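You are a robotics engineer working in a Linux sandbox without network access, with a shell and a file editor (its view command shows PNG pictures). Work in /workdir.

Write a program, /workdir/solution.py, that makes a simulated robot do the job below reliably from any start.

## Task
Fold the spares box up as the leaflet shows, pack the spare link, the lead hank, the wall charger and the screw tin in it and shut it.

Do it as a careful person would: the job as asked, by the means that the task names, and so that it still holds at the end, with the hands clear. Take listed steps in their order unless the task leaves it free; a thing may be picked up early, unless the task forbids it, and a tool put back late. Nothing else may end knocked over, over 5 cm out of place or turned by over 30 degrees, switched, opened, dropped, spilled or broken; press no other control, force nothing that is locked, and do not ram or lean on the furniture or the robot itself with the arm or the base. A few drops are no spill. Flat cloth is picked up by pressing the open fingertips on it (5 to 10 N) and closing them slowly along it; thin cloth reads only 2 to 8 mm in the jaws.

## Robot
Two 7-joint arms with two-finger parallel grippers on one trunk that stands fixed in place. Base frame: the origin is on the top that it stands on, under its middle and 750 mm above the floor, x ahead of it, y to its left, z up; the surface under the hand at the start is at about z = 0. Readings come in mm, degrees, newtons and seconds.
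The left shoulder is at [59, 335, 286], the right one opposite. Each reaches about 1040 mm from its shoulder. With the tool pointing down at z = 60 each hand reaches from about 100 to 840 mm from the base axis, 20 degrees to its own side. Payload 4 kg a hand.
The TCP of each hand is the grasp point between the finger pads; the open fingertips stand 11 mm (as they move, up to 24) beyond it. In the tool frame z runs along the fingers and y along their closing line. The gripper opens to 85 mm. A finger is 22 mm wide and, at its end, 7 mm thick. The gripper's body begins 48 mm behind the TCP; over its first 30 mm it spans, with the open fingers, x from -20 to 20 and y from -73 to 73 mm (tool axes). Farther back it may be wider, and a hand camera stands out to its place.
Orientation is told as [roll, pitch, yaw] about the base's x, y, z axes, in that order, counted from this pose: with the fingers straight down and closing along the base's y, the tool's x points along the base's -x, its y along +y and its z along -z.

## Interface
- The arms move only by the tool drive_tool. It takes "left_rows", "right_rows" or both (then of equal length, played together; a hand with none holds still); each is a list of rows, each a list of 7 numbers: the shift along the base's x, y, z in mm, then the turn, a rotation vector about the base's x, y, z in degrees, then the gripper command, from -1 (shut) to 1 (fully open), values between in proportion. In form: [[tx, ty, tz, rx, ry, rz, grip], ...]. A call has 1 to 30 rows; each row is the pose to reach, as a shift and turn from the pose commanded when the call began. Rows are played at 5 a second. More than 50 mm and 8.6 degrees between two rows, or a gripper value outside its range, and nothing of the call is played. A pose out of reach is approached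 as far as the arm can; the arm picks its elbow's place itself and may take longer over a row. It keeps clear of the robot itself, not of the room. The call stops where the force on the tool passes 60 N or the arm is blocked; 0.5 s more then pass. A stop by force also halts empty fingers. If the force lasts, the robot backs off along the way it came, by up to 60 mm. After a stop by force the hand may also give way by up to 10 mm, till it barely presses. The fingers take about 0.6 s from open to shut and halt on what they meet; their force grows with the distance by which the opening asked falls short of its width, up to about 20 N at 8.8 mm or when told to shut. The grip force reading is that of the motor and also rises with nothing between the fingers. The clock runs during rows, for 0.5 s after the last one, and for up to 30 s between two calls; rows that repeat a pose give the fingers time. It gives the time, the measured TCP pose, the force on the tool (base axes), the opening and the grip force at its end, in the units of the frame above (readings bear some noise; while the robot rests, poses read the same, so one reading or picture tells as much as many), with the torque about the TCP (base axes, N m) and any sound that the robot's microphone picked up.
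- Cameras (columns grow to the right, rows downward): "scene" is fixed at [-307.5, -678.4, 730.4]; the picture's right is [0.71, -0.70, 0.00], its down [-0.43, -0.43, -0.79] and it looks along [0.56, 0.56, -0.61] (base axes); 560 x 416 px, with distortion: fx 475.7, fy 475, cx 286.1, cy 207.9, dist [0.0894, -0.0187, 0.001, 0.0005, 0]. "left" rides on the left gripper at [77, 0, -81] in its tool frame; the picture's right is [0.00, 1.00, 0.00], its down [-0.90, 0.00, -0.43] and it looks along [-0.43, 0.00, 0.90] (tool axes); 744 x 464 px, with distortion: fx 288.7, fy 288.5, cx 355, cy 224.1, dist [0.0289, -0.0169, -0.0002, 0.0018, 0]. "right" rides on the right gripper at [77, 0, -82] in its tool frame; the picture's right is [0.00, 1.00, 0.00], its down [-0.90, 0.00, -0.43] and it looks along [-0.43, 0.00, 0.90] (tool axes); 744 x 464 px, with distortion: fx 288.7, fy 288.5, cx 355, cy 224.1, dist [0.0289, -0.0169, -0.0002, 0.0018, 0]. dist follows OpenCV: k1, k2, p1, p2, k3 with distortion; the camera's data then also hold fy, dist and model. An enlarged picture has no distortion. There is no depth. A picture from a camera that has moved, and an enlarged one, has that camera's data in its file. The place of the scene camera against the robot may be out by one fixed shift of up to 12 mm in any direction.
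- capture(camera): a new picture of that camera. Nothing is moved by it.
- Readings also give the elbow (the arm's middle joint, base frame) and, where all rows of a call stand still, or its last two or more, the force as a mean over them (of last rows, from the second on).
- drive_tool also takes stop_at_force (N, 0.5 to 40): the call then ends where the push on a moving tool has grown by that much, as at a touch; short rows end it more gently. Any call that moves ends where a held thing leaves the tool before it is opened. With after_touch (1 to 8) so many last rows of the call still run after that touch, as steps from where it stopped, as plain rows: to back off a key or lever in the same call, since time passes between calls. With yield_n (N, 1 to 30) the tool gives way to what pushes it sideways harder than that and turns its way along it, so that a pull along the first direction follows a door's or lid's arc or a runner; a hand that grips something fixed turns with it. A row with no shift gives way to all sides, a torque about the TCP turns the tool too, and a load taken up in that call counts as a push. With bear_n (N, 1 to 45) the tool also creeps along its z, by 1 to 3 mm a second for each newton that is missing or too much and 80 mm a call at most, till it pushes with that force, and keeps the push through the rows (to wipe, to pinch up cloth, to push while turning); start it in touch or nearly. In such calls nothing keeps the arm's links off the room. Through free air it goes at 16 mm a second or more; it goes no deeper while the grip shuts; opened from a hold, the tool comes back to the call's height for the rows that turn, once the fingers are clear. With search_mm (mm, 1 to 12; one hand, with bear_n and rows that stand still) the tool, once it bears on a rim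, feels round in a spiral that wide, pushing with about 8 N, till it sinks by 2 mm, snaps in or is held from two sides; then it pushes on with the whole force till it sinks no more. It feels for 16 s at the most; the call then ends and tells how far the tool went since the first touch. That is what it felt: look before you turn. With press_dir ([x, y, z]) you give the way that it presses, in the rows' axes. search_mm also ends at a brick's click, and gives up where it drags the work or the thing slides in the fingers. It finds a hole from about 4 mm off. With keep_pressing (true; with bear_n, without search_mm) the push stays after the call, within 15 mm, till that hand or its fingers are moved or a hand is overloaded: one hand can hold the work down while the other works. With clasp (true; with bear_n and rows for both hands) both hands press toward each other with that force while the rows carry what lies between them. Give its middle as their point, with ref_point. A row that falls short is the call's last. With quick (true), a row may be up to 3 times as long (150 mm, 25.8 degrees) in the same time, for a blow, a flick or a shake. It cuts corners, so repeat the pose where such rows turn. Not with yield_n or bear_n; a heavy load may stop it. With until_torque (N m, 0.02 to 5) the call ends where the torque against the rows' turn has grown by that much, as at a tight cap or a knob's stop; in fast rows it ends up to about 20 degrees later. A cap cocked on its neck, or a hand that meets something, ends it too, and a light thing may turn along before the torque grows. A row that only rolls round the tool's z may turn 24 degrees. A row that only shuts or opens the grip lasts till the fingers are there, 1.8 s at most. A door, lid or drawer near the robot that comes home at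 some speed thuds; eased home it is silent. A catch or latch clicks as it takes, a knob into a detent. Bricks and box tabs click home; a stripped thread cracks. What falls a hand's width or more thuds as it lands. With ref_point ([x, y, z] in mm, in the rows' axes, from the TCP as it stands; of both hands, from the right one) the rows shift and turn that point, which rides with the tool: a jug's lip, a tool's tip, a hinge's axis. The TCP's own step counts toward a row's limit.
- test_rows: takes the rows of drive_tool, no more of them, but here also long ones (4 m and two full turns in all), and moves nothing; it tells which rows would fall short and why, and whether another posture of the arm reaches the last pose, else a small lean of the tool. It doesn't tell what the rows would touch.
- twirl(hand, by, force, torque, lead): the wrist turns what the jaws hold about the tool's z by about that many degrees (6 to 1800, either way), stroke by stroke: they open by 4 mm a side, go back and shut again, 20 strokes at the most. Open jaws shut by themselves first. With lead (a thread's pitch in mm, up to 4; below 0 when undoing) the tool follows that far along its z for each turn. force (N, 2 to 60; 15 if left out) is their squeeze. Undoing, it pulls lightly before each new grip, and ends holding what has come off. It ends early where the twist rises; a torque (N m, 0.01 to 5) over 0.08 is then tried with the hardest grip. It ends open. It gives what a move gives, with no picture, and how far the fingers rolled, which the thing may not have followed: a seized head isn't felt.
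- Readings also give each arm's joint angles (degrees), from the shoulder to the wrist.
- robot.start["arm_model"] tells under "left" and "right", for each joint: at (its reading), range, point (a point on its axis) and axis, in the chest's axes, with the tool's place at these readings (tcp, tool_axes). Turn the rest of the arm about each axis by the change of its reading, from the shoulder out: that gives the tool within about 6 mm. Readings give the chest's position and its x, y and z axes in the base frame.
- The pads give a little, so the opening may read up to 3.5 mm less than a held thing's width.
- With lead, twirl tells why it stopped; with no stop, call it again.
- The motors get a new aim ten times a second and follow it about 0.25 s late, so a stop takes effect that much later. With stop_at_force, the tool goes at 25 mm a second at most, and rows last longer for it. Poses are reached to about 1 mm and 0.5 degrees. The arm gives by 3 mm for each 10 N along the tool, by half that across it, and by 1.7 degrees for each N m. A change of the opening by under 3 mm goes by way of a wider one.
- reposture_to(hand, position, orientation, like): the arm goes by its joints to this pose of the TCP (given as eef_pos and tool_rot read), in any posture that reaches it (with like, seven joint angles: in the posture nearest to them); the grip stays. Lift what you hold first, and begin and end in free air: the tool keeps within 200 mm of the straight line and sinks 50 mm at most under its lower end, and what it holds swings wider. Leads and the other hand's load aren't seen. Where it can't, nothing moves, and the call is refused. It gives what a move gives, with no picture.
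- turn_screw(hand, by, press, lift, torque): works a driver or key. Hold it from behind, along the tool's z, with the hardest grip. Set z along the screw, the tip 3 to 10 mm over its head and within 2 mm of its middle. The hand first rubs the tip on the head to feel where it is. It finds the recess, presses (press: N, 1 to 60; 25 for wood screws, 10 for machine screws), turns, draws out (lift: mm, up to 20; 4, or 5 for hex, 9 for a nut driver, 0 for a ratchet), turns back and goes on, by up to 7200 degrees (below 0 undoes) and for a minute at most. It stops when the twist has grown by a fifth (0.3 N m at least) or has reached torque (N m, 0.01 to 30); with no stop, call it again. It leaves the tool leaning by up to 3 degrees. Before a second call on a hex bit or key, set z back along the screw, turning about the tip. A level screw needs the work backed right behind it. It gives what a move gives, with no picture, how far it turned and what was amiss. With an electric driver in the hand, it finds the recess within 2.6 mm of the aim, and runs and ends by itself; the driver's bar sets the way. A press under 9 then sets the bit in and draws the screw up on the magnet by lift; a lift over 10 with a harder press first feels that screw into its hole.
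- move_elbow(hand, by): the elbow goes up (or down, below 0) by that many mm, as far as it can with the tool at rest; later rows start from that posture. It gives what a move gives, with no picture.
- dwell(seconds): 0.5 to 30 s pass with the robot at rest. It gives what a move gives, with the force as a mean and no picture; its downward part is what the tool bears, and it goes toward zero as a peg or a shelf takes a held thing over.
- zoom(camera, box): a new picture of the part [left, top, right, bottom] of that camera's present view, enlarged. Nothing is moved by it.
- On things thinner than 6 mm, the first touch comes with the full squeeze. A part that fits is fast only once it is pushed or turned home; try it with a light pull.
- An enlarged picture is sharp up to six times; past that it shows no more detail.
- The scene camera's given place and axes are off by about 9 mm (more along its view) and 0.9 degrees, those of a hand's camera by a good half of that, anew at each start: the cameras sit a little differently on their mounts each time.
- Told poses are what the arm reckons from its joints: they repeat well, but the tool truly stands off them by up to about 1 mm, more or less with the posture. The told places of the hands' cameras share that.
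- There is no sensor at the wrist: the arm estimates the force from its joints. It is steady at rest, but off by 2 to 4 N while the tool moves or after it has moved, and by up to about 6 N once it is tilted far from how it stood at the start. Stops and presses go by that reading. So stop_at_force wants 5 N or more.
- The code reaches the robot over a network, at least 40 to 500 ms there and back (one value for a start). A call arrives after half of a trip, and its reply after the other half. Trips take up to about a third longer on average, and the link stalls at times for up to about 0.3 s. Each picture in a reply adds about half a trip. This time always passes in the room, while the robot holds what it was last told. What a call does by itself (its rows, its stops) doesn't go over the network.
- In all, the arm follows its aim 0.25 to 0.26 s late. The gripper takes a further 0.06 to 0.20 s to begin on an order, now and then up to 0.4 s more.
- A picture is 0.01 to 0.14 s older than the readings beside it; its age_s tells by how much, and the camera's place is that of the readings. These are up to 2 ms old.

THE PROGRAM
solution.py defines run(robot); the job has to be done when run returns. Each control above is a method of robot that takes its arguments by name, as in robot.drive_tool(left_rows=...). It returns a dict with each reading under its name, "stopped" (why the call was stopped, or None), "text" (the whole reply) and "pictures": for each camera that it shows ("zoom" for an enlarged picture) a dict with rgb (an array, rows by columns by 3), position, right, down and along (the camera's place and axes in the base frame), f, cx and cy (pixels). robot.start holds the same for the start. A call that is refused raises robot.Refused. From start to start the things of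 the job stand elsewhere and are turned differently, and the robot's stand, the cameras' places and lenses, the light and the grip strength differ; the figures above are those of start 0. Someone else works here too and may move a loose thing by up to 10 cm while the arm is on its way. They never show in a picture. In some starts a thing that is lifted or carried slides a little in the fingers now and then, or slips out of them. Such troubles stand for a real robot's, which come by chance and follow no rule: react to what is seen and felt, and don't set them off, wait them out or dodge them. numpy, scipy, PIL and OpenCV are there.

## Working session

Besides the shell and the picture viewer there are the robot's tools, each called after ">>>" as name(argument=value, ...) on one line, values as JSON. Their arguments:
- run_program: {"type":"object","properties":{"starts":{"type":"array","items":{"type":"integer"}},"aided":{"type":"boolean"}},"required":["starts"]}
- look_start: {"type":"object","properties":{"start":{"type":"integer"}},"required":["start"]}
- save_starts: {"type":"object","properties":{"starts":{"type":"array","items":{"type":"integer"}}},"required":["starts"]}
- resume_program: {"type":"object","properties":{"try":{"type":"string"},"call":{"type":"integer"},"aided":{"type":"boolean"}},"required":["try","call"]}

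Start 0 reads:
time: 0.0
left_eef_pos: [432.5, 157.7, 341.8]
left_tool_rot: [-0.1, -0.1, 0.1]
left_wrist_force: [0.0, 0.0, 0.0]
left_wrist_torque: [0.0, 0.0, 0.0]
left_gripper_width: 85.2
left_grip_force: 0.0
left_joint angles: [-7.7, 18.8, -45.6, 83.3, 13.4, 83.3, 142.1]
left_elbow: [189.0, 355.0, 686.0]
right_eef_pos: [385.5, -250.8, 317.3]
right_tool_rot: [0.0, 0.0, 0.0]
right_wrist_force: [0.0, 0.0, 0.0]
right_wrist_torque: [0.0, 0.0, 0.0]
right_gripper_width: 85.2
right_grip_force: 0.1
right_joint angles: [-49.3, 20.4, -83.3, 98.8, 20.6, 79.4, 142.6]
right_elbow: [142.9, -444.0, 682.0]
chest position: [-0.0, -0.1, 285.8]
chest axes: [[1.0, 0.0, 0.0], [0.0, 1.0, 0.0], [0.0, 0.0, 1.0]]
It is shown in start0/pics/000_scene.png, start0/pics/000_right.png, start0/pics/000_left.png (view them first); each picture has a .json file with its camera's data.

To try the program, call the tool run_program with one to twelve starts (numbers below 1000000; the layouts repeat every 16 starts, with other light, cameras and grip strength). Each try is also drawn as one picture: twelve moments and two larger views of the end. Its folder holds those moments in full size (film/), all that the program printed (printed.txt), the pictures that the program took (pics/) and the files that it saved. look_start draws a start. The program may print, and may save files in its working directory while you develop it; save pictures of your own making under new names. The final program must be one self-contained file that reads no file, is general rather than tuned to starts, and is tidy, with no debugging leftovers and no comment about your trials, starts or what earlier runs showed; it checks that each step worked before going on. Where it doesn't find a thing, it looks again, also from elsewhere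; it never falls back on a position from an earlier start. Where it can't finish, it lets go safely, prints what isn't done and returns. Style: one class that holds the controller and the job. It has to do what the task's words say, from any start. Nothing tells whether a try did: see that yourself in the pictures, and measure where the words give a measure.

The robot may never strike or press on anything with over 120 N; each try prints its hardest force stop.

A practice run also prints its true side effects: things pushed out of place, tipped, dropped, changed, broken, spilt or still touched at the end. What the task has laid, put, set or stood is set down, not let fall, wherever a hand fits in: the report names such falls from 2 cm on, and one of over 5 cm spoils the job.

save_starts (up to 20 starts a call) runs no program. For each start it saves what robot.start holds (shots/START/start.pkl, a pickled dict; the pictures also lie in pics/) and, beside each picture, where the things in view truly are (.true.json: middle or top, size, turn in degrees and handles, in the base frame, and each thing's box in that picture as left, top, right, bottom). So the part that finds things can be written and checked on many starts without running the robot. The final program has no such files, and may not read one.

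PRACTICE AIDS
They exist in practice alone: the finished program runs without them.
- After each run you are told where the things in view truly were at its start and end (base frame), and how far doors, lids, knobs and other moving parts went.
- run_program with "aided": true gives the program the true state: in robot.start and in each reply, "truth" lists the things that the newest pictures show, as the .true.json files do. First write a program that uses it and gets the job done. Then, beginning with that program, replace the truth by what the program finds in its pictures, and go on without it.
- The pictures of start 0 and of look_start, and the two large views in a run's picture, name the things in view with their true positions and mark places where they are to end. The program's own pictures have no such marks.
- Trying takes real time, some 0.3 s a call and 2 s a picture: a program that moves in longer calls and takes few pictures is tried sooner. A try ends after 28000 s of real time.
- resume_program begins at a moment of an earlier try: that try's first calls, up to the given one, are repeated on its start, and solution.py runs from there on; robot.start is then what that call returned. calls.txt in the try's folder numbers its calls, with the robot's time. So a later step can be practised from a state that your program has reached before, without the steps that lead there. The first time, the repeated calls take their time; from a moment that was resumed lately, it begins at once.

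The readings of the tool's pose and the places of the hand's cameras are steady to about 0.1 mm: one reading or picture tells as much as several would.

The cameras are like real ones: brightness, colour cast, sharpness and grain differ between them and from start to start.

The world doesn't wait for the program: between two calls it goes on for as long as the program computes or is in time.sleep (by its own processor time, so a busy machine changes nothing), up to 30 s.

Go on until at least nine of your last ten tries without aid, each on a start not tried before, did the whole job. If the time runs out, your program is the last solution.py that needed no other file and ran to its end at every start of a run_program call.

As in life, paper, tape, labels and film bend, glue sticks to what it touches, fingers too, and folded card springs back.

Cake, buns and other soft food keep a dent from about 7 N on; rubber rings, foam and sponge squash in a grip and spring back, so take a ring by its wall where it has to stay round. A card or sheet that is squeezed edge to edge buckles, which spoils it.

```bash
cd /workdir; ls -laR . | head -50; cat start0/pics/*.json; nproc; free -g; python3 -V
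```

```text
.:
total 16
drwxr-xr-x  4 agent agent 4096 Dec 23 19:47 .
drwxr-xr-x 22 root  root  4096 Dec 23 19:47 ..
drwxr-xr-x  2 agent agent 4096 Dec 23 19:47 pics
drwxr-xr-x  3 agent agent 4096 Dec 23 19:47 start0

./pics:
total 8
drwxr-xr-x 2 agent agent 4096 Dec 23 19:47 .
drwxr-xr-x 4 agent agent 4096 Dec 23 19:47 ..

./start0:
total 12
drwxr-xr-x 3 agent agent 4096 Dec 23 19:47 .
drwxr-xr-x 4 agent agent 4096 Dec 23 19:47 ..
drwxr-xr-x 2 agent agent 4096 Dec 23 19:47 pics

./start0/pics:
total 1180
drwxr-xr-x 2 agent agent   4096 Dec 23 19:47 .
drwxr-xr-x 3 agent agent   4096 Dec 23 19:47 ..
-rw-r--r-- 1 agent agent    273 Jan  1  1970 000_left.json
-rw-r--r-- 1 agent agent 420608 Jan  1  1970 000_left.png
-rw-r--r-- 1 agent agent    269 Jan  1  1970 000_right.json
-rw-r--r-- 1 agent agent 388842 Jan  1  1970 000_right.png
-rw-r--r-- 1 agent agent    274 Jan  1  1970 000_scene.json
-rw-r--r-- 1 agent agent 372908 Jan  1  1970 000_scene.png
{"position": [355.4, 157.8, 424.1], "right": [-0.0011, 1.0, -0.0008], "down": [0.9023, 0.0014, 0.4312], "along": [0.4312, -0.0002, -0.9023], "f": 288.7, "cx": 355.0, "cy": 224.1, "fy": 288.5, "dist": [0.0289, -0.0169, -0.0002, 0.0018, 0], "model": "radial", "age_s": 0.107}{"position": [308.6, -251.0, 399.1], "right": [0.0005, 1.0, 0.0004], "down": [0.903, -0.0006, 0.4298], "along": [0.4298, 0.0002, -0.903], "f": 288.7, "cx": 355.0, "cy": 224.1, "fy": 288.5, "dist": [0.0289, -0.0169, -0.0002, 0.0018, 0], "model": "radial", "age_s": 0.13}{"position": [-307.5, -678.4, 730.4], "right": [0.7119, -0.7023, 0.0], "down": [-0.4276, -0.4334, -0.7933], "along": [0.5571, 0.5648, -0.6088], "f": 475.7, "cx": 286.1, "cy": 207.9, "fy": 475.0, "dist": [0.0894, -0.0187, 0.001, 0.0005, 0], "model": "radial", "age_s": 0.112}2
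               total        used        free      shared  buff/cache   available
Mem:               3           0           3           0           0           3
Swap:              0           0           0
Python 3.13.15
```

View /workdir/start0/pics/000_scene.png

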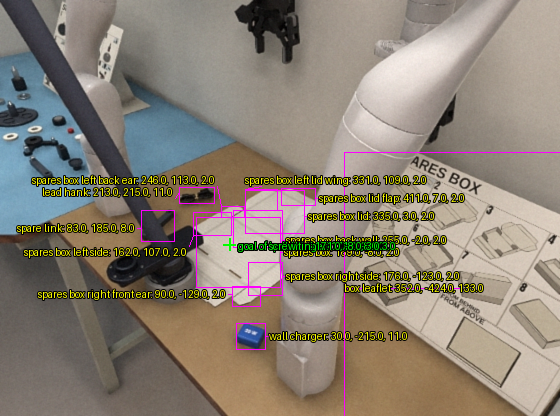

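View /workdir/start0/pics/000_right.png

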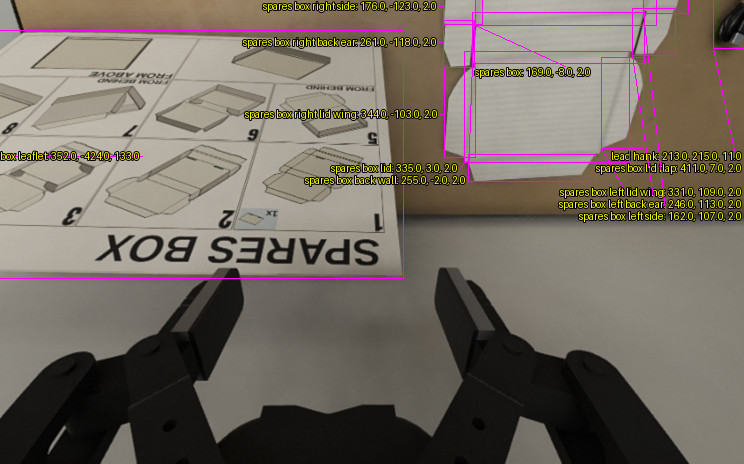

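View /workdir/start0/pics/000_left.png

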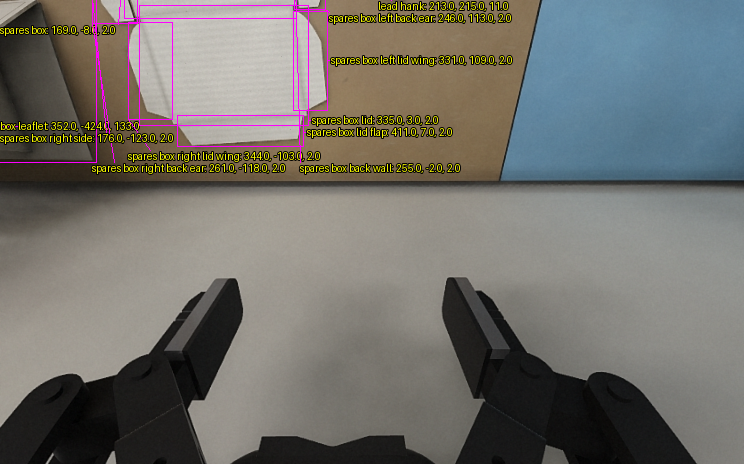

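>>> save_starts(starts=[0,1,2,3,4,5,6,7,8,9,10,11,12,13,14,15])

```text
shots/0: start.pkl, pics/000_scene.true.json, pics/000_right.true.json, pics/000_left.true.json
shots/1: start.pkl, pics/000_scene.true.json, pics/000_right.true.json, pics/000_left.true.json
shots/2: start.pkl, pics/000_scene.true.json, pics/000_right.true.json, pics/000_left.true.json
shots/3: start.pkl, pics/000_scene.true.json, pics/000_right.true.json, pics/000_left.true.json
shots/4: start.pkl, pics/000_scene.true.json, pics/000_right.true.json, pics/000_left.true.json
shots/5: start.pkl, pics/000_scene.true.json, pics/000_right.true.json, pics/000_left.true.json
shots/6: start.pkl, pics/000_scene.true.json, pics/000_right.true.json, pics/000_left.true.json
shots/7: start.pkl, pics/000_scene.true.json, pics/000_right.true.json, pics/000_left.true.json
shots/8: start.pkl, pics/000_scene.true.json, pics/000_right.true.json, pics/000_left.true.json
shots/9: start.pkl, pics/000_scene.true.json, pics/000_right.true.json, pics/000_left.true.json
shots/10: start.pkl, pics/000_scene.true.json, pics/000_right.true.json, pics/000_left.true.json
shots/11: start.pkl, pics/000_scene.true.json, pics/000_right.true.json, pics/000_left.true.json
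shots/12: start.pkl, pics/000_scene.true.json, pics/000_right.true.json, pics/000_left.true.json
shots/13: start.pkl, pics/000_scene.true.json, pics/000_right.true.json, pics/000_left.true.json
shots/14: start.pkl, pics/000_scene.true.json, pics/000_right.true.json, pics/000_left.true.json
shots/15: start.pkl, pics/000_scene.true.json, pics/000_right.true.json, pics/000_left.true.json
```

```bash
cd /workdir; ls shots/0 shots/0/pics; cat shots/0/pics/000_scene.true.json; echo; python3 -c "
import pickle
d=pickle.load(open('shots/0/start.pkl','rb'))
for k,v in d.items():
    if k=='pictures':
        for c,p in v.items(): print(c,{a:(b if a!='rgb' else b.shape) for a,b in p.items()})
    else: print(k,v)
"
```

```text
shots/0:
pics
start.pkl

shots/0/pics:
000_left.json
000_left.png
000_left.true.json
000_right.json
000_right.png
000_right.true.json
000_scene.json
000_scene.png
000_scene.true.json
{"time_s": 0.0, "things": [{"name": "spares box", "centre": [169.0, -8.0, 2.0], "size": [193.0, 133.0, 3.0], "yaw": -86.0, "tilt": 0, "foot_top_z": [0.0, 3.0], "box": [196, 217, 280, 287]}, {"name": "spare link", "centre": [83.0, 185.0, 8.0], "size": [109.0, 19.0, 16.0], "yaw": 21.0, "tilt": 0, "foot_top_z": [0.0, 17.0], "box": [141, 210, 174, 241]}, {"name": "spares box inside", "top": [171.0, -8.0, 3.0], "size": [166.0, 96.0], "yaw": -86.0}, {"name": "lead hank", "centre": [213.0, 215.0, 11.0], "size": [92.0, 33.0, 22.0], "yaw": -23.0, "tilt": 0, "foot_top_z": [0.0, 22.0], "box": [179, 187, 214, 203]}, {"name": "wall charger", "centre": [30.0, -215.0, 11.0], "size": [44.0, 34.0, 22.0], "yaw": -66.0, "tilt": 0, "foot_top_z": [0.0, 22.0], "box": [236, 323, 265, 349]}, {"name": "box leaflet", "centre": [352.0, -424.0, 133.0], "size": [420.0, 193.0, 265.0], "yaw": -91.0, "tilt":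 0, "foot_top_z": [0.0, 265.0], "box": [344, 152, 579, 423]}, {"name": "spares box right lid wing", "centre": [344.0, -103.0, 2.0], "handles": [[353.0, -110.0, 2.0]], "moves": "turns", "axis": [-1.0, -0.06, 0.0], "pivot": [341.0, -89.0, 2.0], "now": 0.0, "shut_open": [90.0, 0.0]}, {"name": "spares box left lid wing", "centre": [331.0, 109.0, 2.0], "handles": [[338.0, 117.0, 2.0]], "moves": "turns", "axis": [1.0, 0.06, 0.0], "pivot": [329.0, 94.0, 2.0], "now": 0.0, "shut_open": [90.0, 0.0], "box": [245, 189, 277, 210]}, {"name": "spares box right back ear", "centre": [261.0, -118.0, 2.0], "handles": [[277.0, -113.0, 2.0]], "moves": "turns", "axis": [0.06, -1.0, 0.0], "pivot": [239.0, -120.0, 2.0], "now": 0.0, "shut_open": [90.0, 0.0]}, {"name": "spares box lid flap", "centre": [411.0, 7.0, 2.0], "handles": [[418.0, 8.0, 2.0]], "moves": "turns", "axis": [0.06, -1.0, 0.0], "pivot": [396.0, 7.0, 2.0], "now": 0.0, "shut_open": [90.0, 0.0], "box": [281, 188, 315, 205]}, {"name": "spares box lid", "centre": [335.0, 3.0, 2.0], "moves": "turns", "axis": [0.06, -1.0, 0.0], "pivot": [273.0, -1.0, 2.0], "now": -0.0, "shut_open": [90.0, 0.0], "box": [245, 190, 304, 233]}, {"name": "spares box left back ear", "centre": [246.0, 113.0, 2.0], "handles": [[263.0, 106.0, 2.0]], "moves": "turns", "axis": [0.06, -1.0, 0.0], "pivot": [225.0, 112.0, 2.0], "now": 0.0, "shut_open": [90.0, 0.0], "box": [221, 206, 244, 217]}, {"name": "spares box right side", "centre": [176.0, -123.0, 2.0], "moves": "turns", "axis": [-1.0, -0.06, 0.0], "pivot": [175.0, -104.0, 2.0], "now": 0.0, "shut_open": [90.0, 0.0], "box": [248, 262, 282, 295]}, {"name": "spares box back wall", "centre": [255.0, -2.0, 2.0], "moves": "turns", "axis": [0.06, -1.0, 0.0], "pivot": [235.0, -4.0, 2.0], "now": -0.0, "shut_open": [90.0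, 0.0], "box": [233, 210, 282, 247]}, {"name": "spares box left side", "centre": [162.0, 107.0, 2.0], "moves": "turns", "axis": [1.0, 0.06, 0.0], "pivot": [163.0, 88.0, 2.0], "now": 0.0, "shut_open": [90.0, 0.0], "box": [193, 212, 231, 235]}, {"name": "spares box right front ear", "centre": [90.0, -129.0, 2.0], "handles": [[72.0, -126.0, 2.0]], "moves": "turns", "axis": [-0.06, 1.0, 0.0], "pivot": [113.0, -128.0, 2.0], "now": 0.0, "shut_open": [90.0, 0.0], "box": [232, 286, 260, 306]}]}
stopped None
text time: 0.0
left_eef_pos: [432.5, 157.7, 341.8]
left_tool_rot: [-0.1, -0.1, 0.1]
left_wrist_force: [0.0, 0.0, 0.0]
left_wrist_torque: [0.0, 0.0, 0.0]
left_gripper_width: 85.2
left_grip_force: 0.0
left_joint angles: [-7.7, 18.8, -45.6, 83.3, 13.4, 83.3, 142.1]
left_elbow: [189.0, 355.0, 686.0]
right_eef_pos: [385.5, -250.8, 317.3]
right_tool_rot: [0.0, 0.0, 0.0]
right_wrist_force: [0.0, 0.0, 0.0]
right_wrist_torque: [0.0, 0.0, 0.0]
right_gripper_width: 85.2
right_grip_force: 0.1
right_joint angles: [-49.3, 20.4, -83.3, 98.8, 20.6, 79.4, 142.6]
right_elbow: [142.9, -444.0, 682.0]
chest position: [-0.0, -0.1, 285.8]
chest axes: [[1.0, 0.0, 0.0], [0.0, 1.0, 0.0], [0.0, 0.0, 1.0]]
time 0.0
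left_eef_pos [432.5, 157.7, 341.8]
left_tool_rot [-0.1, -0.1, 0.1]
left_wrist_force [0.0, 0.0, 0.0]
left_wrist_torque [0.0, 0.0, 0.0]
left_gripper_width 85.2
left_grip_force 0.0
left_joint angles [-7.7, 18.8, -45.6, 83.3, 13.4, 83.3, 142.1]
left_elbow [189.0, 355.0, 686.0]
right_eef_pos [385.5, -250.8, 317.3]
right_tool_rot [0.0, 0.0, 0.0]
right_wrist_force [0.0, 0.0, 0.0]
right_wrist_torque [0.0, 0.0, 0.0]
right_gripper_width 85.2
right_grip_force 0.1
right_joint angles [-49.3, 20.4, -83.3, 98.8, 20.6, 79.4, 142.6]
right_elbow [142.9, -444.0, 682.0]
chest position [-0.0, -0.1, 285.8]
chest axes [[1.0, 0.0, 0.0], [0.0, 1.0, 0.0], [0.0, 0.0, 1.0]]
scene {'position': array([-307.5, -678.4,  730.4]), 'right': array([ 0.7119, -0.7023,  0.    ]), 'down': array([-0.4276, -0.4334, -0.7933]), 'along': array([ 0.5571,  0.5648, -0.6088]), 'f': 475.7, 'cx': 286.1, 'cy': 207.9, 'fy': 475.0, 'dist': array([ 0.0894, -0.0187,  0.001 ,  0.0005,  0.    ]), 'model': 'radial', 'age_s': 0.112, 'rgb': (416, 560, 3)}
right {'position': array([ 308.6, -251. ,  399.1]), 'right': array([5.e-04, 1.e+00, 4.e-04]), 'down': array([ 9.030e-01, -6.000e-04,  4.298e-01]), 'along': array([ 4.298e-01,  2.000e-04, -9.030e-01]), 'f': 288.7, 'cx': 355.0, 'cy': 224.1, 'fy': 288.5, 'dist': array([ 0.0289, -0.0169, -0.0002,  0.0018,  0.    ]), 'model': 'radial', 'age_s': 0.13, 'rgb': (464, 744, 3)}
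left {'position': array([355.4, 157.8, 424.1]), 'right': array([-1.1e-03,  1.0e+00, -8.0e-04]), 'down': array([0.9023, 0.0014, 0.4312]), 'along': array([ 4.312e-01, -2.000e-04, -9.023e-01]), 'f': 288.7, 'cx': 355.0, 'cy': 224.1, 'fy': 288.5, 'dist': array([ 0.0289, -0.0169, -0.0002,  0.0018,  0.    ]), 'model': 'radial', 'age_s': 0.107, 'rgb': (464, 744, 3)}
arm_model {'left': {'at': [-7.73, 18.79, -45.57, 83.3, 13.42, 83.35, 142.09], 'range': [[-175.0, 175.0], [-126.0, 126.0], [-175.0, 175.0], [2.0, 145.0], [-175.0, 175.0], [-117.0, 117.0], [-175.0, 175.0]], 'point': [[60.0, 330.0, -128.3], [59.3, 335.3, 0.0], [125.6, 350.8, 199.2], [189.1, 354.9, 399.8], [349.0, 222.9, 377.6], [432.0, 158.2, 365.6], [432.3, 157.9, 198.2]], 'axis': [[0.0, 0.0, -1.0], [-0.1345, 0.9909, 0.0], [0.3192, 0.0433, 0.9467], [0.5757, 0.7846, -0.2301], [0.7849, -0.6092, -0.1135], [0.6132, 0.7899, 0.0005], [0.0021, -0.0011, -1.0]], 'slides': [False, False, False, False, False, False, False], 'tcp': [432.6, 157.8, 56.1], 'tool_axes': [[-1.0, -0.0015, -0.0021], [-0.0015, 1.0, -0.0011], [0.0021, -0.0011, -1.0]]}, 'right': {'at': [-49.33, 20.38, -83.25, 98.76, 20.62, 79.41, 142.57], 'range': [[-175.0, 175.0], [-126.0, 126.0], [-175.0, 175.0], [2.0, 145.0], [-175.0, 175.0], [-117.0, 117.0], [-175.0, 175.0]], 'point': [[60.0, -330.0, -128.3], [55.9, -333.5, 0.0], [98.8, -393.2, 197.2], [143.3, -443.8, 396.7], [302.7, -314.3, 360.7], [385.3, -250.9, 341.3], [385.4, -250.8, 173.8]], 'axis': [[0.0, 0.0, 1.0], [0.7585, 0.6517, 0.0], [-0.2269, 0.2641, -0.9374], [-0.5175, 0.7827, 0.3458], [-0.7808, -0.5973, 0.1832], [-0.6076, 0.7942, -0.0004], [-0.0008, 0.0, 1.0]], 'slides': [False, False, False, False, False, False, False], 'tcp': [385.5, -250.8, 31.8], 'tool_axes': [[-1.0, 0.0001, -0.0008], [0.0001, 1.0, 0.0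], [0.0008, 0.0, -1.0]]}}
```

```bash
cd /workdir; python3 -c "
from PIL import Image
W,H=560,416
for part in range(2):
  im=Image.new('RGB',(W*3,H*3))
  for i in range(8):
    im.paste(Image.open(f'shots/{i+8*part}/pics/000_scene.png'),((i%3)*W,(i//3)*H))
  im.save(f'/tmp/m{part}.png')
"; pip list 2>/dev/null
```

```text
(no output)
```

View /tmp/m0.png

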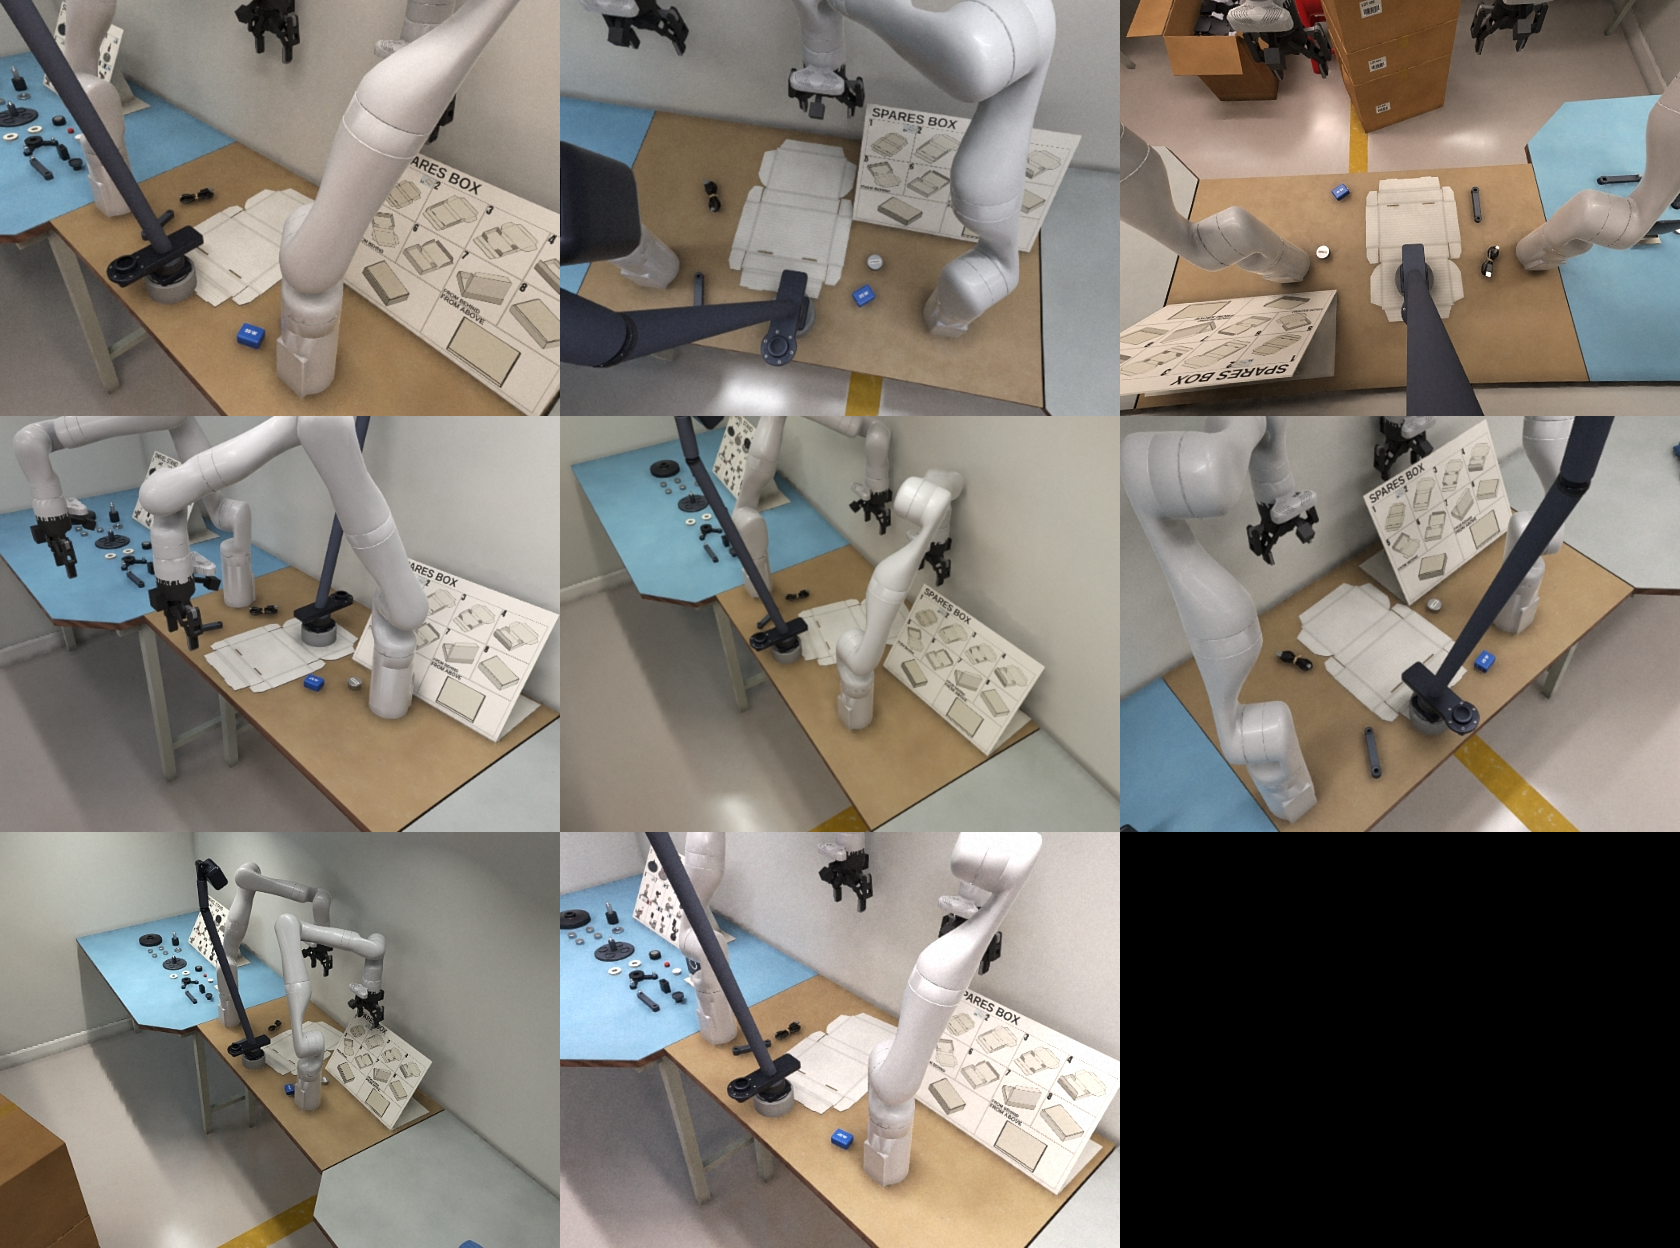

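View /tmp/m1.png

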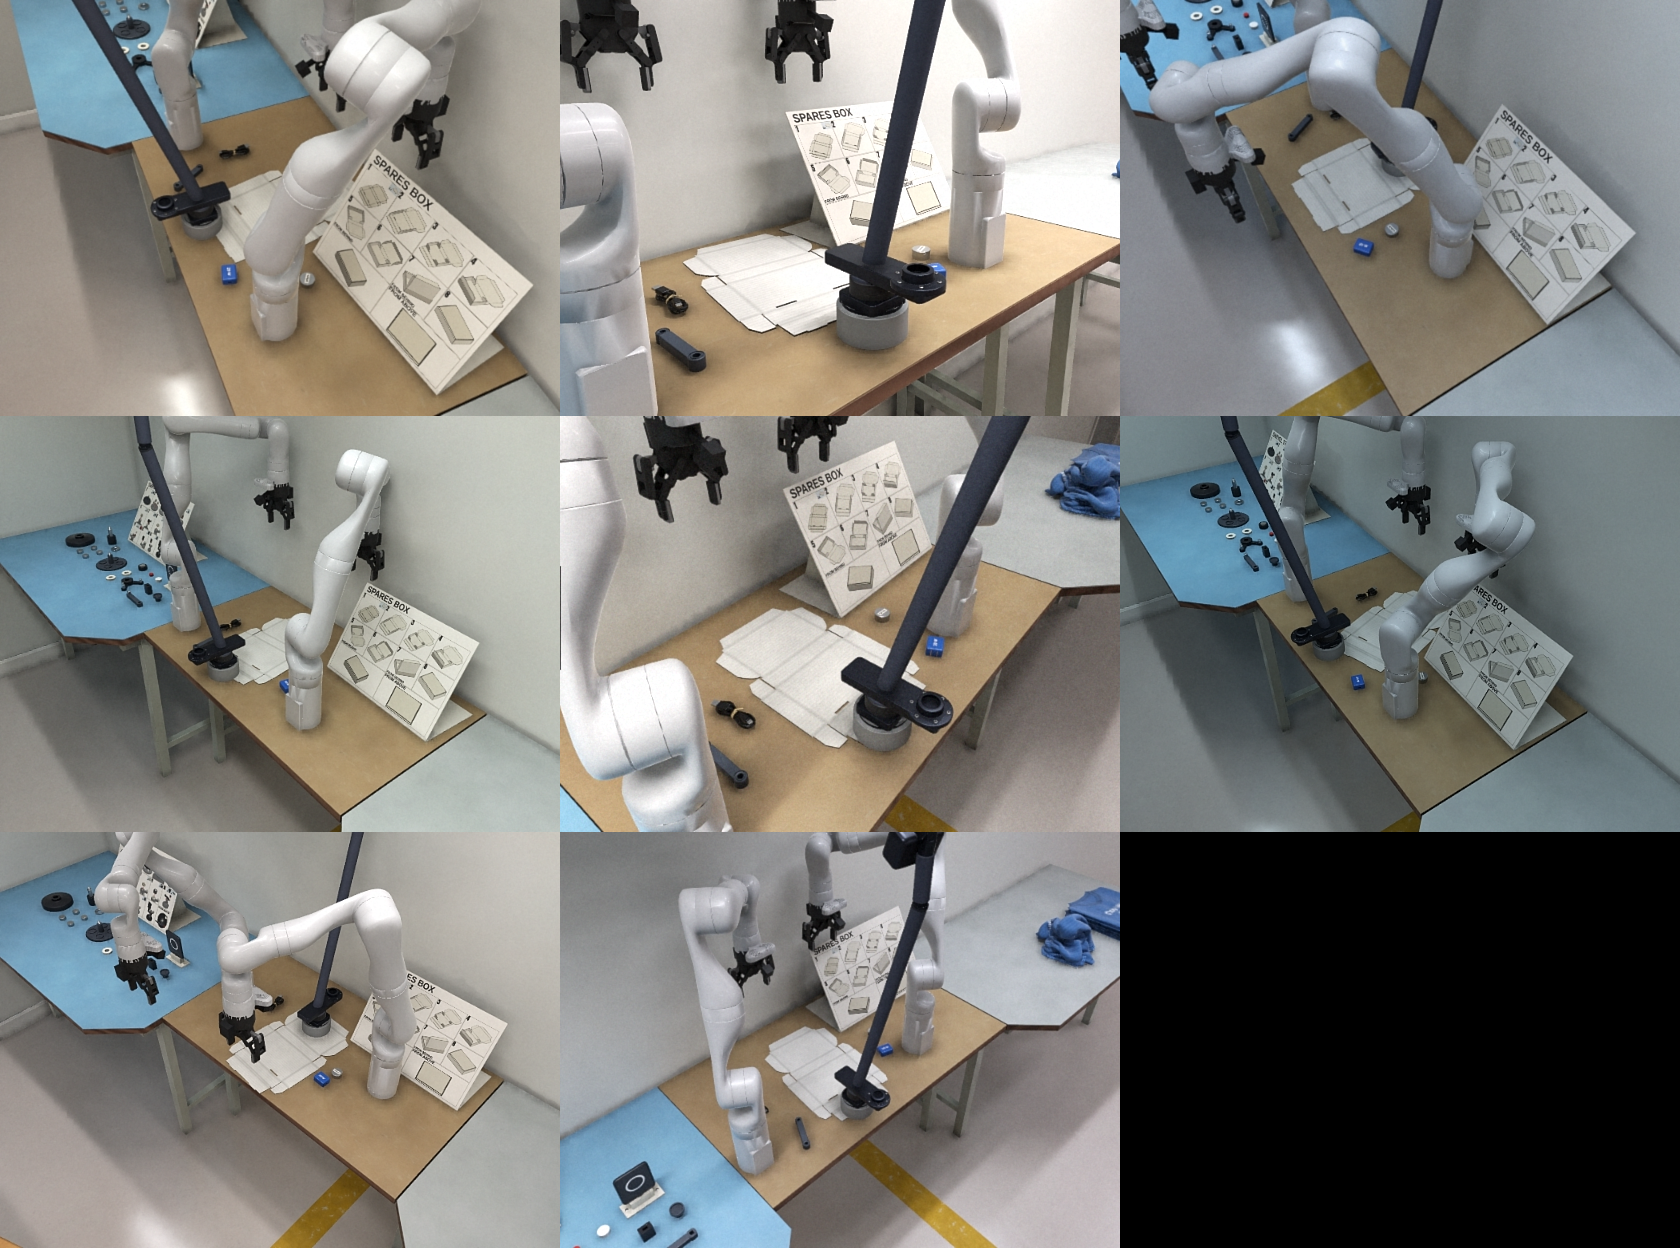

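```bash
cd /workdir; python3 -c "
import json,pickle
for s in range(16):
    T={}
    for c in ['scene','left','right']:
        for t in json.load(open(f'shots/{s}/pics/000_{c}.true.json'))['things']:
            T[t['name']]=t
    d=pickle.load(open(f'shots/{s}/start.pkl','rb'))
    print('--- start',s,'L',d['left_eef_pos'],d['left_tool_rot'],'R',d['right_eef_pos'],d['right_tool_rot'],'chest',d['chest position'], 'cam',d['pictures']['scene']['position'], d['arm_model']['left']['point'][0],d['arm_model']['right']['point'][0])
    for n,t in T.items():
        if 'size' in t: print('   ',n,t.get('centre',t.get('top')),t['size'],t.get('yaw'))
"

```

```text
--- start 0 L [432.5, 157.7, 341.8] [-0.1, -0.1, 0.1] R [385.5, -250.8, 317.3] [0.0, 0.0, 0.0] chest [-0.0, -0.1, 285.8] cam [-307.5 -678.4  730.4] [60.0, 330.0, -128.3] [60.0, -330.0, -128.3]
    spares box [169.0, -8.0, 2.0] [193.0, 133.0, 3.0] -86.0
    spare link [83.0, 185.0, 8.0] [109.0, 19.0, 16.0] 21.0
    spares box inside [171.0, -8.0, 3.0] [166.0, 96.0] -86.0
    lead hank [213.0, 215.0, 11.0] [92.0, 33.0, 22.0] -23.0
    wall charger [30.0, -215.0, 11.0] [44.0, 34.0, 22.0] -66.0
    box leaflet [352.0, -424.0, 133.0] [420.0, 193.0, 265.0] -91.0
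--- start 1 L [429.0, 333.9, 319.1] [0.0, -0.1, 0.0] R [375.9, -18.3, 264.8] [0.1, 0.0, 0.1] chest [0.0, 0.1, 285.7] cam [-166.9 -159.9 1016. ] [60.0, 330.0, -128.3] [60.0, -330.0, -128.3]
    spares box [194.0, 44.0, 2.0] [193.0, 133.0, 3.0] -90.0
    spare link [9.0, 217.0, 8.0] [109.0, 19.0, 16.0] 17.0
    spares box inside [196.0, 44.0, 3.0] [166.0, 96.0] -90.0
    lead hank [254.0, 259.0, 11.0] [92.0, 33.0, 22.0] 26.0
    wall charger [68.0, -147.0, 11.0] [44.0, 34.0, 22.0] -50.0
    screw tin [149.0, -161.0, 9.0] [35.0, 35.0, 18.0] -74.0
    box leaflet [340.0, -305.0, 133.0] [420.0, 193.0, 265.0] -92.0
--- start 2 L [404.9, 218.2, 324.0] [0.0, 0.0, 0.0] R [494.5, -225.7, 284.8] [0.0, 0.0, 0.0] chest [-0.1, -0.0, 286.0] cam [-95.2  -3.7 776.9] [60.0, 330.0, -128.3] [60.0, -330.0, -128.3]
    spares box [161.0, -3.0, 2.0] [193.0, 133.0, 3.0] 91.0
    spare link [208.0, -195.0, 8.0] [109.0, 19.0, 16.0] 178.0
    spares box inside [159.0, -3.0, 3.0] [166.0, 96.0] 91.0
    lead hank [42.0, -208.0, 11.0] [92.0, 33.0, 22.0] 150.0
    wall charger [270.0, 207.0, 11.0] [44.0, 34.0, 22.0] 126.0
    screw tin [88.0, 246.0, 9.0] [35.0, 35.0, 18.0] 84.0
--- start 3 L [452.1, 85.4, 231.8] [0.0, 0.0, 0.0] R [539.9, -378.5, 241.3] [0.0, -0.1, 0.0] chest [-0.0, -0.1, 285.9] cam [847.1 993.  864. ] [60.0, 330.0, -128.3] [60.0, -330.0, -128.3]
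    spares box [166.0, -21.0, 2.0] [193.0, 133.0, 3.0] 86.0
    spare link [236.0, -241.0, 8.0] [109.0, 19.0, 16.0] 164.0
    spares box inside [165.0, -21.0, 3.0] [166.0, 96.0] 86.0
    lead hank [43.0, -215.0, 11.0] [92.0, 33.0, 22.0] 146.0
    wall charger [152.0, 163.0, 11.0] [44.0, 34.0, 22.0] 111.0
    screw tin [73.0, 227.0, 9.0] [35.0, 35.0, 18.0] 84.0
--- start 4 L [435.5, 150.4, 249.2] [0.0, -0.1, 0.1] R [433.3, -154.4, 248.8] [0.0, 0.0, 0.0] chest [-0.0, -0.2, 285.9] cam [ -449.1 -1119.   1336.7] [60.0, 330.0, -128.3] [60.0, -330.0, -128.3]
    spares box [197.0, -7.0, 2.0] [193.0, 133.0, 3.0] -102.0
    spare link [16.0, 170.0, 8.0] [109.0, 19.0, 16.0] 26.0
    spares box inside [199.0, -8.0, 3.0] [166.0, 96.0] -102.0
    lead hank [154.0, 215.0, 11.0] [92.0, 33.0, 22.0] -15.0
    box leaflet [357.0, -409.0, 133.0] [420.0, 193.0, 265.0] -82.0
--- start 5 L [370.9, 61.3, 278.4] [0.0, 0.0, 0.0] R [444.2, -312.5, 237.2] [-0.1, 0.0, 0.0] chest [0.0, -0.0, 285.7] cam [-369.5  432.9 1088.2] [60.0, 330.0, -128.3] [60.0, -330.0, -128.3]
    spares box [164.0, -36.0, 2.0] [193.0, 133.0, 3.0] -86.0
    spare link [17.0, 155.0, 8.0] [109.0, 19.0, 16.0] -31.0
    spares box inside [166.0, -36.0, 3.0] [166.0, 96.0] -86.0
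    lead hank [310.0, 140.0, 11.0] [92.0, 33.0, 22.0] 21.0
    wall charger [10.0, -181.0, 11.0] [44.0, 34.0, 22.0] -79.0
    screw tin [208.0, -211.0, 9.0] [35.0, 35.0, 18.0] -80.0
    box leaflet [358.0, -374.0, 133.0] [420.0, 193.0, 265.0] -88.0
--- start 6 L [371.7, 60.3, 315.1] [-0.1, 0.0, 0.0] R [334.9, -315.9, 284.0] [0.0, -0.1, -0.1] chest [0.1, 0.1, 285.8] cam [ -845.2 -1608.6  1462.8] [60.0, 330.0, -128.3] [60.0, -330.0, -128.3]
    spares box [188.0, -25.0, 2.0] [193.0, 133.0, 3.0] -79.0
    spare link [23.0, 146.0, 8.0] [109.0, 19.0, 16.0] 6.0
    spares box inside [189.0, -24.0, 3.0] [166.0, 96.0] -79.0
    lead hank [211.0, 175.0, 11.0] [92.0, 33.0, 22.0] 20.0
    wall charger [30.0, -238.0, 11.0] [44.0, 34.0, 22.0] -109.0
    screw tin [181.0, -270.0, 9.0] [35.0, 35.0, 18.0] -112.0
    box leaflet [327.0, -409.0, 133.0] [420.0, 193.0, 265.0] -91.0
--- start 7 L [425.4, 174.7, 341.6] [0.0, 0.0, -0.1] R [396.0, -233.7, 341.5] [0.0, 0.0, 0.0] chest [0.0, -0.2, 285.8] cam [-549.  -841.8  984.9] [60.0, 330.0, -128.3] [60.0, -330.0, -128.3]
    spares box [188.0, 3.0, 2.0] [193.0, 133.0, 3.0] -80.0
    spare link [84.0, 209.0, 8.0] [109.0, 19.0, 16.0] -21.0
    spares box inside [189.0, 3.0, 3.0] [166.0, 96.0] -80.0
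    lead hank [200.0, 197.0, 11.0] [92.0, 33.0, 22.0] -1.0
    wall charger [36.0, -210.0, 11.0] [44.0, 34.0, 22.0] -76.0
    box leaflet [358.0, -408.0, 133.0] [420.0, 193.0, 265.0] -90.0
--- start 8 L [372.5, 54.0, 250.8] [0.0, 0.0, 0.0] R [388.8, -245.3, 318.5] [0.0, -0.1, 0.0] chest [0.0, -0.0, 285.8] cam [-185.  -905.6 1069.2] [60.0, 330.0, -128.3] [60.0, -330.0, -128.3]
    spares box [165.0, -33.0, 2.0] [193.0, 133.0, 3.0] -81.0
    spare link [16.0, 169.0, 8.0] [109.0, 19.0, 16.0] 32.0
    lead hank [164.0, 216.0, 11.0] [92.0, 33.0, 22.0] -6.0
    wall charger [7.0, -178.0, 11.0] [44.0, 34.0, 22.0] -107.0
    screw tin [166.0, -264.0, 9.0] [35.0, 35.0, 18.0] -126.0
    box leaflet [346.0, -382.0, 133.0] [420.0, 193.0, 265.0] -80.0
--- start 9 L [434.2, 151.5, 328.8] [0.0, 0.2, 0.1] R [413.0, -201.3, 332.6] [0.0, 0.0, 0.0] chest [-0.0, -0.1, 285.7] cam [-453.3  460.   359.7] [60.0, 330.0, -128.3] [60.0, -330.0, -128.3]
    spares box [200.0, -16.0, 2.0] [193.0, 133.0, 3.0] -96.0
    spare link [132.0, 222.0, 8.0] [109.0, 19.0, 16.0] 3.0
    spares box inside [201.0, -16.0, 3.0] [166.0, 96.0] -96.0
    lead hank [270.0, 171.0, 11.0] [92.0, 33.0, 22.0] -3.0
    wall charger [55.0, -198.0, 11.0] [44.0, 34.0, 22.0] -120.0
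    screw tin [130.0, -263.0, 9.0] [35.0, 35.0, 18.0] -68.0
    box leaflet [368.0, -372.0, 133.0] [420.0, 193.0, 265.0] -87.0
--- start 10 L [453.3, 73.9, 232.1] [0.0, 0.1, 0.1] R [483.5, -248.6, 331.0] [0.0, 0.0, -0.1] chest [-0.0, -0.0, 285.9] cam [ 483.4  846.7 1169.5] [60.0, 330.0, -128.3] [60.0, -330.0, -128.3]
    spares box [136.0, -2.0, 2.0] [193.0, 133.0, 3.0] 92.0
    spare link [177.0, -259.0, 8.0] [109.0, 19.0, 16.0] -150.0
    spares box inside [134.0, -2.0, 3.0] [166.0, 96.0] 92.0
    lead hank [41.0, -251.0, 11.0] [92.0, 33.0, 22.0] 178.0
    wall charger [218.0, 193.0, 11.0] [44.0, 34.0, 22.0] 129.0
    screw tin [133.0, 185.0, 9.0] [35.0, 35.0, 18.0] 99.0
--- start 11 L [402.3, 223.9, 341.5] [0.1, -0.1, -0.2] R [426.4, -171.5, 291.4] [0.0, 0.0, 0.0] chest [-0.0, 0.1, 285.4] cam [ -717.5 -1239.1  1055.9] [60.0, 330.0, -128.3] [60.0, -330.0, -128.3]
    spares box [146.0, 15.0, 2.0] [193.0, 133.0, 3.0] -83.0
    spare link [42.0, 173.0, 8.0] [109.0, 19.0, 16.0] 7.0
    spares box inside [148.0, 15.0, 3.0] [166.0, 96.0] -83.0
    lead hank [166.0, 214.0, 11.0] [92.0, 33.0, 22.0] -7.0
    wall charger [105.0, -193.0, 11.0] [44.0, 34.0, 22.0] -102.0
    box leaflet [359.0, -401.0, 133.0] [420.0, 193.0, 265.0] -93.0
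--- start 12 L [374.0, 39.6, 311.8] [-0.1, 0.0, -0.1] R [382.9, -254.4, 309.2] [0.1, -0.1, 0.0] chest [-0.0, -0.1, 285.7] cam [-277.8  430.8  624.8] [60.0, 330.0, -128.3] [60.0, -330.0, -128.3]
    spares box [139.0, -44.0, 2.0] [193.0, 133.0, 3.0] -91.0
    spare link [150.0, 220.0, 8.0] [109.0, 19.0, 16.0] -2.0
    spares box inside [141.0, -44.0, 3.0] [166.0, 96.0] -91.0
    lead hank [212.0, 143.0, 11.0] [92.0, 33.0, 22.0] 4.0
    wall charger [32.0, -234.0, 11.0] [44.0, 34.0, 22.0] -65.0
    screw tin [179.0, -256.0, 9.0] [35.0, 35.0, 18.0] -93.0
    box leaflet [350.0, -401.0, 133.0] [420.0, 193.0, 265.0] -89.0
--- start 13 L [371.1, 63.6, 305.7] [0.0, 0.0, 0.0] R [362.0, -283.3, 342.2] [-0.1, -0.2, 0.0] chest [-0.1, 0.0, 285.8] cam [ -517.9 -1211.9  1183.7] [60.0, 330.0, -128.3] [60.0, -330.0, -128.3]
    spares box [190.0, -43.0, 2.0] [193.0, 133.0, 3.0] -70.0
    spare link [65.0, 154.0, 8.0] [109.0, 19.0, 16.0] 12.0
    spares box inside [192.0, -43.0, 3.0] [166.0, 96.0] -70.0
    lead hank [247.0, 180.0, 11.0] [92.0, 33.0, 22.0] 1.0
    wall charger [-1.0, -185.0, 11.0] [44.0, 34.0, 22.0] -109.0
    screw tin [169.0, -275.0, 9.0] [35.0, 35.0, 18.0] -112.0
    box leaflet [318.0, -416.0, 133.0] [420.0, 193.0, 265.0] -92.0
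--- start 14 L [441.7, 130.7, 323.1] [0.1, -0.2, -0.2] R [476.3, -262.5, 300.8] [0.0, -0.1, -0.1] chest [0.2, -0.0, 285.8] cam [1052.4  897.1 1358.3] [60.0, 330.0, -128.3] [60.0, -330.0, -128.3]
    spares box [186.0, -5.0, 2.0] [193.0, 133.0, 3.0] 84.0
    spares box inside [185.0, -4.0, 3.0] [166.0, 96.0] 84.0
    lead hank [20.0, -185.0, 11.0] [92.0, 33.0, 22.0] -179.0
    wall charger [170.0, 177.0, 11.0] [44.0, 34.0, 22.0] 86.0
    screw tin [118.0, 194.0, 9.0] [35.0, 35.0, 18.0] 92.0
--- start 15 L [370.2, 67.0, 277.6] [-0.1, -0.1, 0.0] R [398.8, -228.9, 290.1] [0.0, 0.0, 0.1] chest [0.0, 0.1, 285.7] cam [-753.6  764.1 1244.7] [60.0, 330.0, -128.3] [60.0, -330.0, -128.3]
    spares box [132.0, -29.0, 2.0] [193.0, 133.0, 3.0] -94.0
    spare link [33.0, 184.0, 8.0] [109.0, 19.0, 16.0] -26.0
    spares box inside [133.0, -29.0, 3.0] [166.0, 96.0] -94.0
    lead hank [203.0, 221.0, 11.0] [92.0, 33.0, 22.0] 17.0
    wall charger [104.0, -230.0, 11.0] [44.0, 34.0, 22.0] -107.0
    screw tin [194.0, -264.0, 9.0] [35.0, 35.0, 18.0] -56.0
    box leaflet [368.0, -401.0, 133.0] [420.0, 193.0, 265.0] -91.0
```

>>> look_start(start=2)

```text
time: 0.0
left_eef_pos: [404.9, 218.2, 324.0]
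left_tool_rot: [0.0, 0.0, 0.0]
left_wrist_force: [0.0, 0.0, 0.0]
left_wrist_torque: [0.0, 0.0, 0.0]
left_gripper_width: 85.2
left_grip_force: 0.0
left_joint angles: [-28.2, 14.7, -58.1, 93.7, 12.7, 78.6, 148.4]
left_elbow: [145.0, 384.9, 693.9]
right_eef_pos: [494.5, -225.7, 284.8]
right_tool_rot: [0.0, 0.0, 0.0]
right_wrist_force: [0.0, 0.0, 0.0]
right_wrist_torque: [0.0, 0.0, 0.0]
right_gripper_width: 85.2
right_grip_force: 0.0
right_joint angles: [-21.9, 30.4, -57.3, 84.6, 25.7, 79.0, 143.3]
right_elbow: [250.0, -416.1, 651.1]
chest position: [-0.1, -0.0, 286.0]
chest axes: [[1.0, 0.0, 0.0], [0.0, 1.0, 0.0], [0.0, 0.0, 1.0]]
head pan, tilt: [-3.3, 68.8]
pictures: runs/002_start2/pics/000_scene.png, runs/002_start2/pics/000_right.png, runs/002_start2/pics/000_left.png
```

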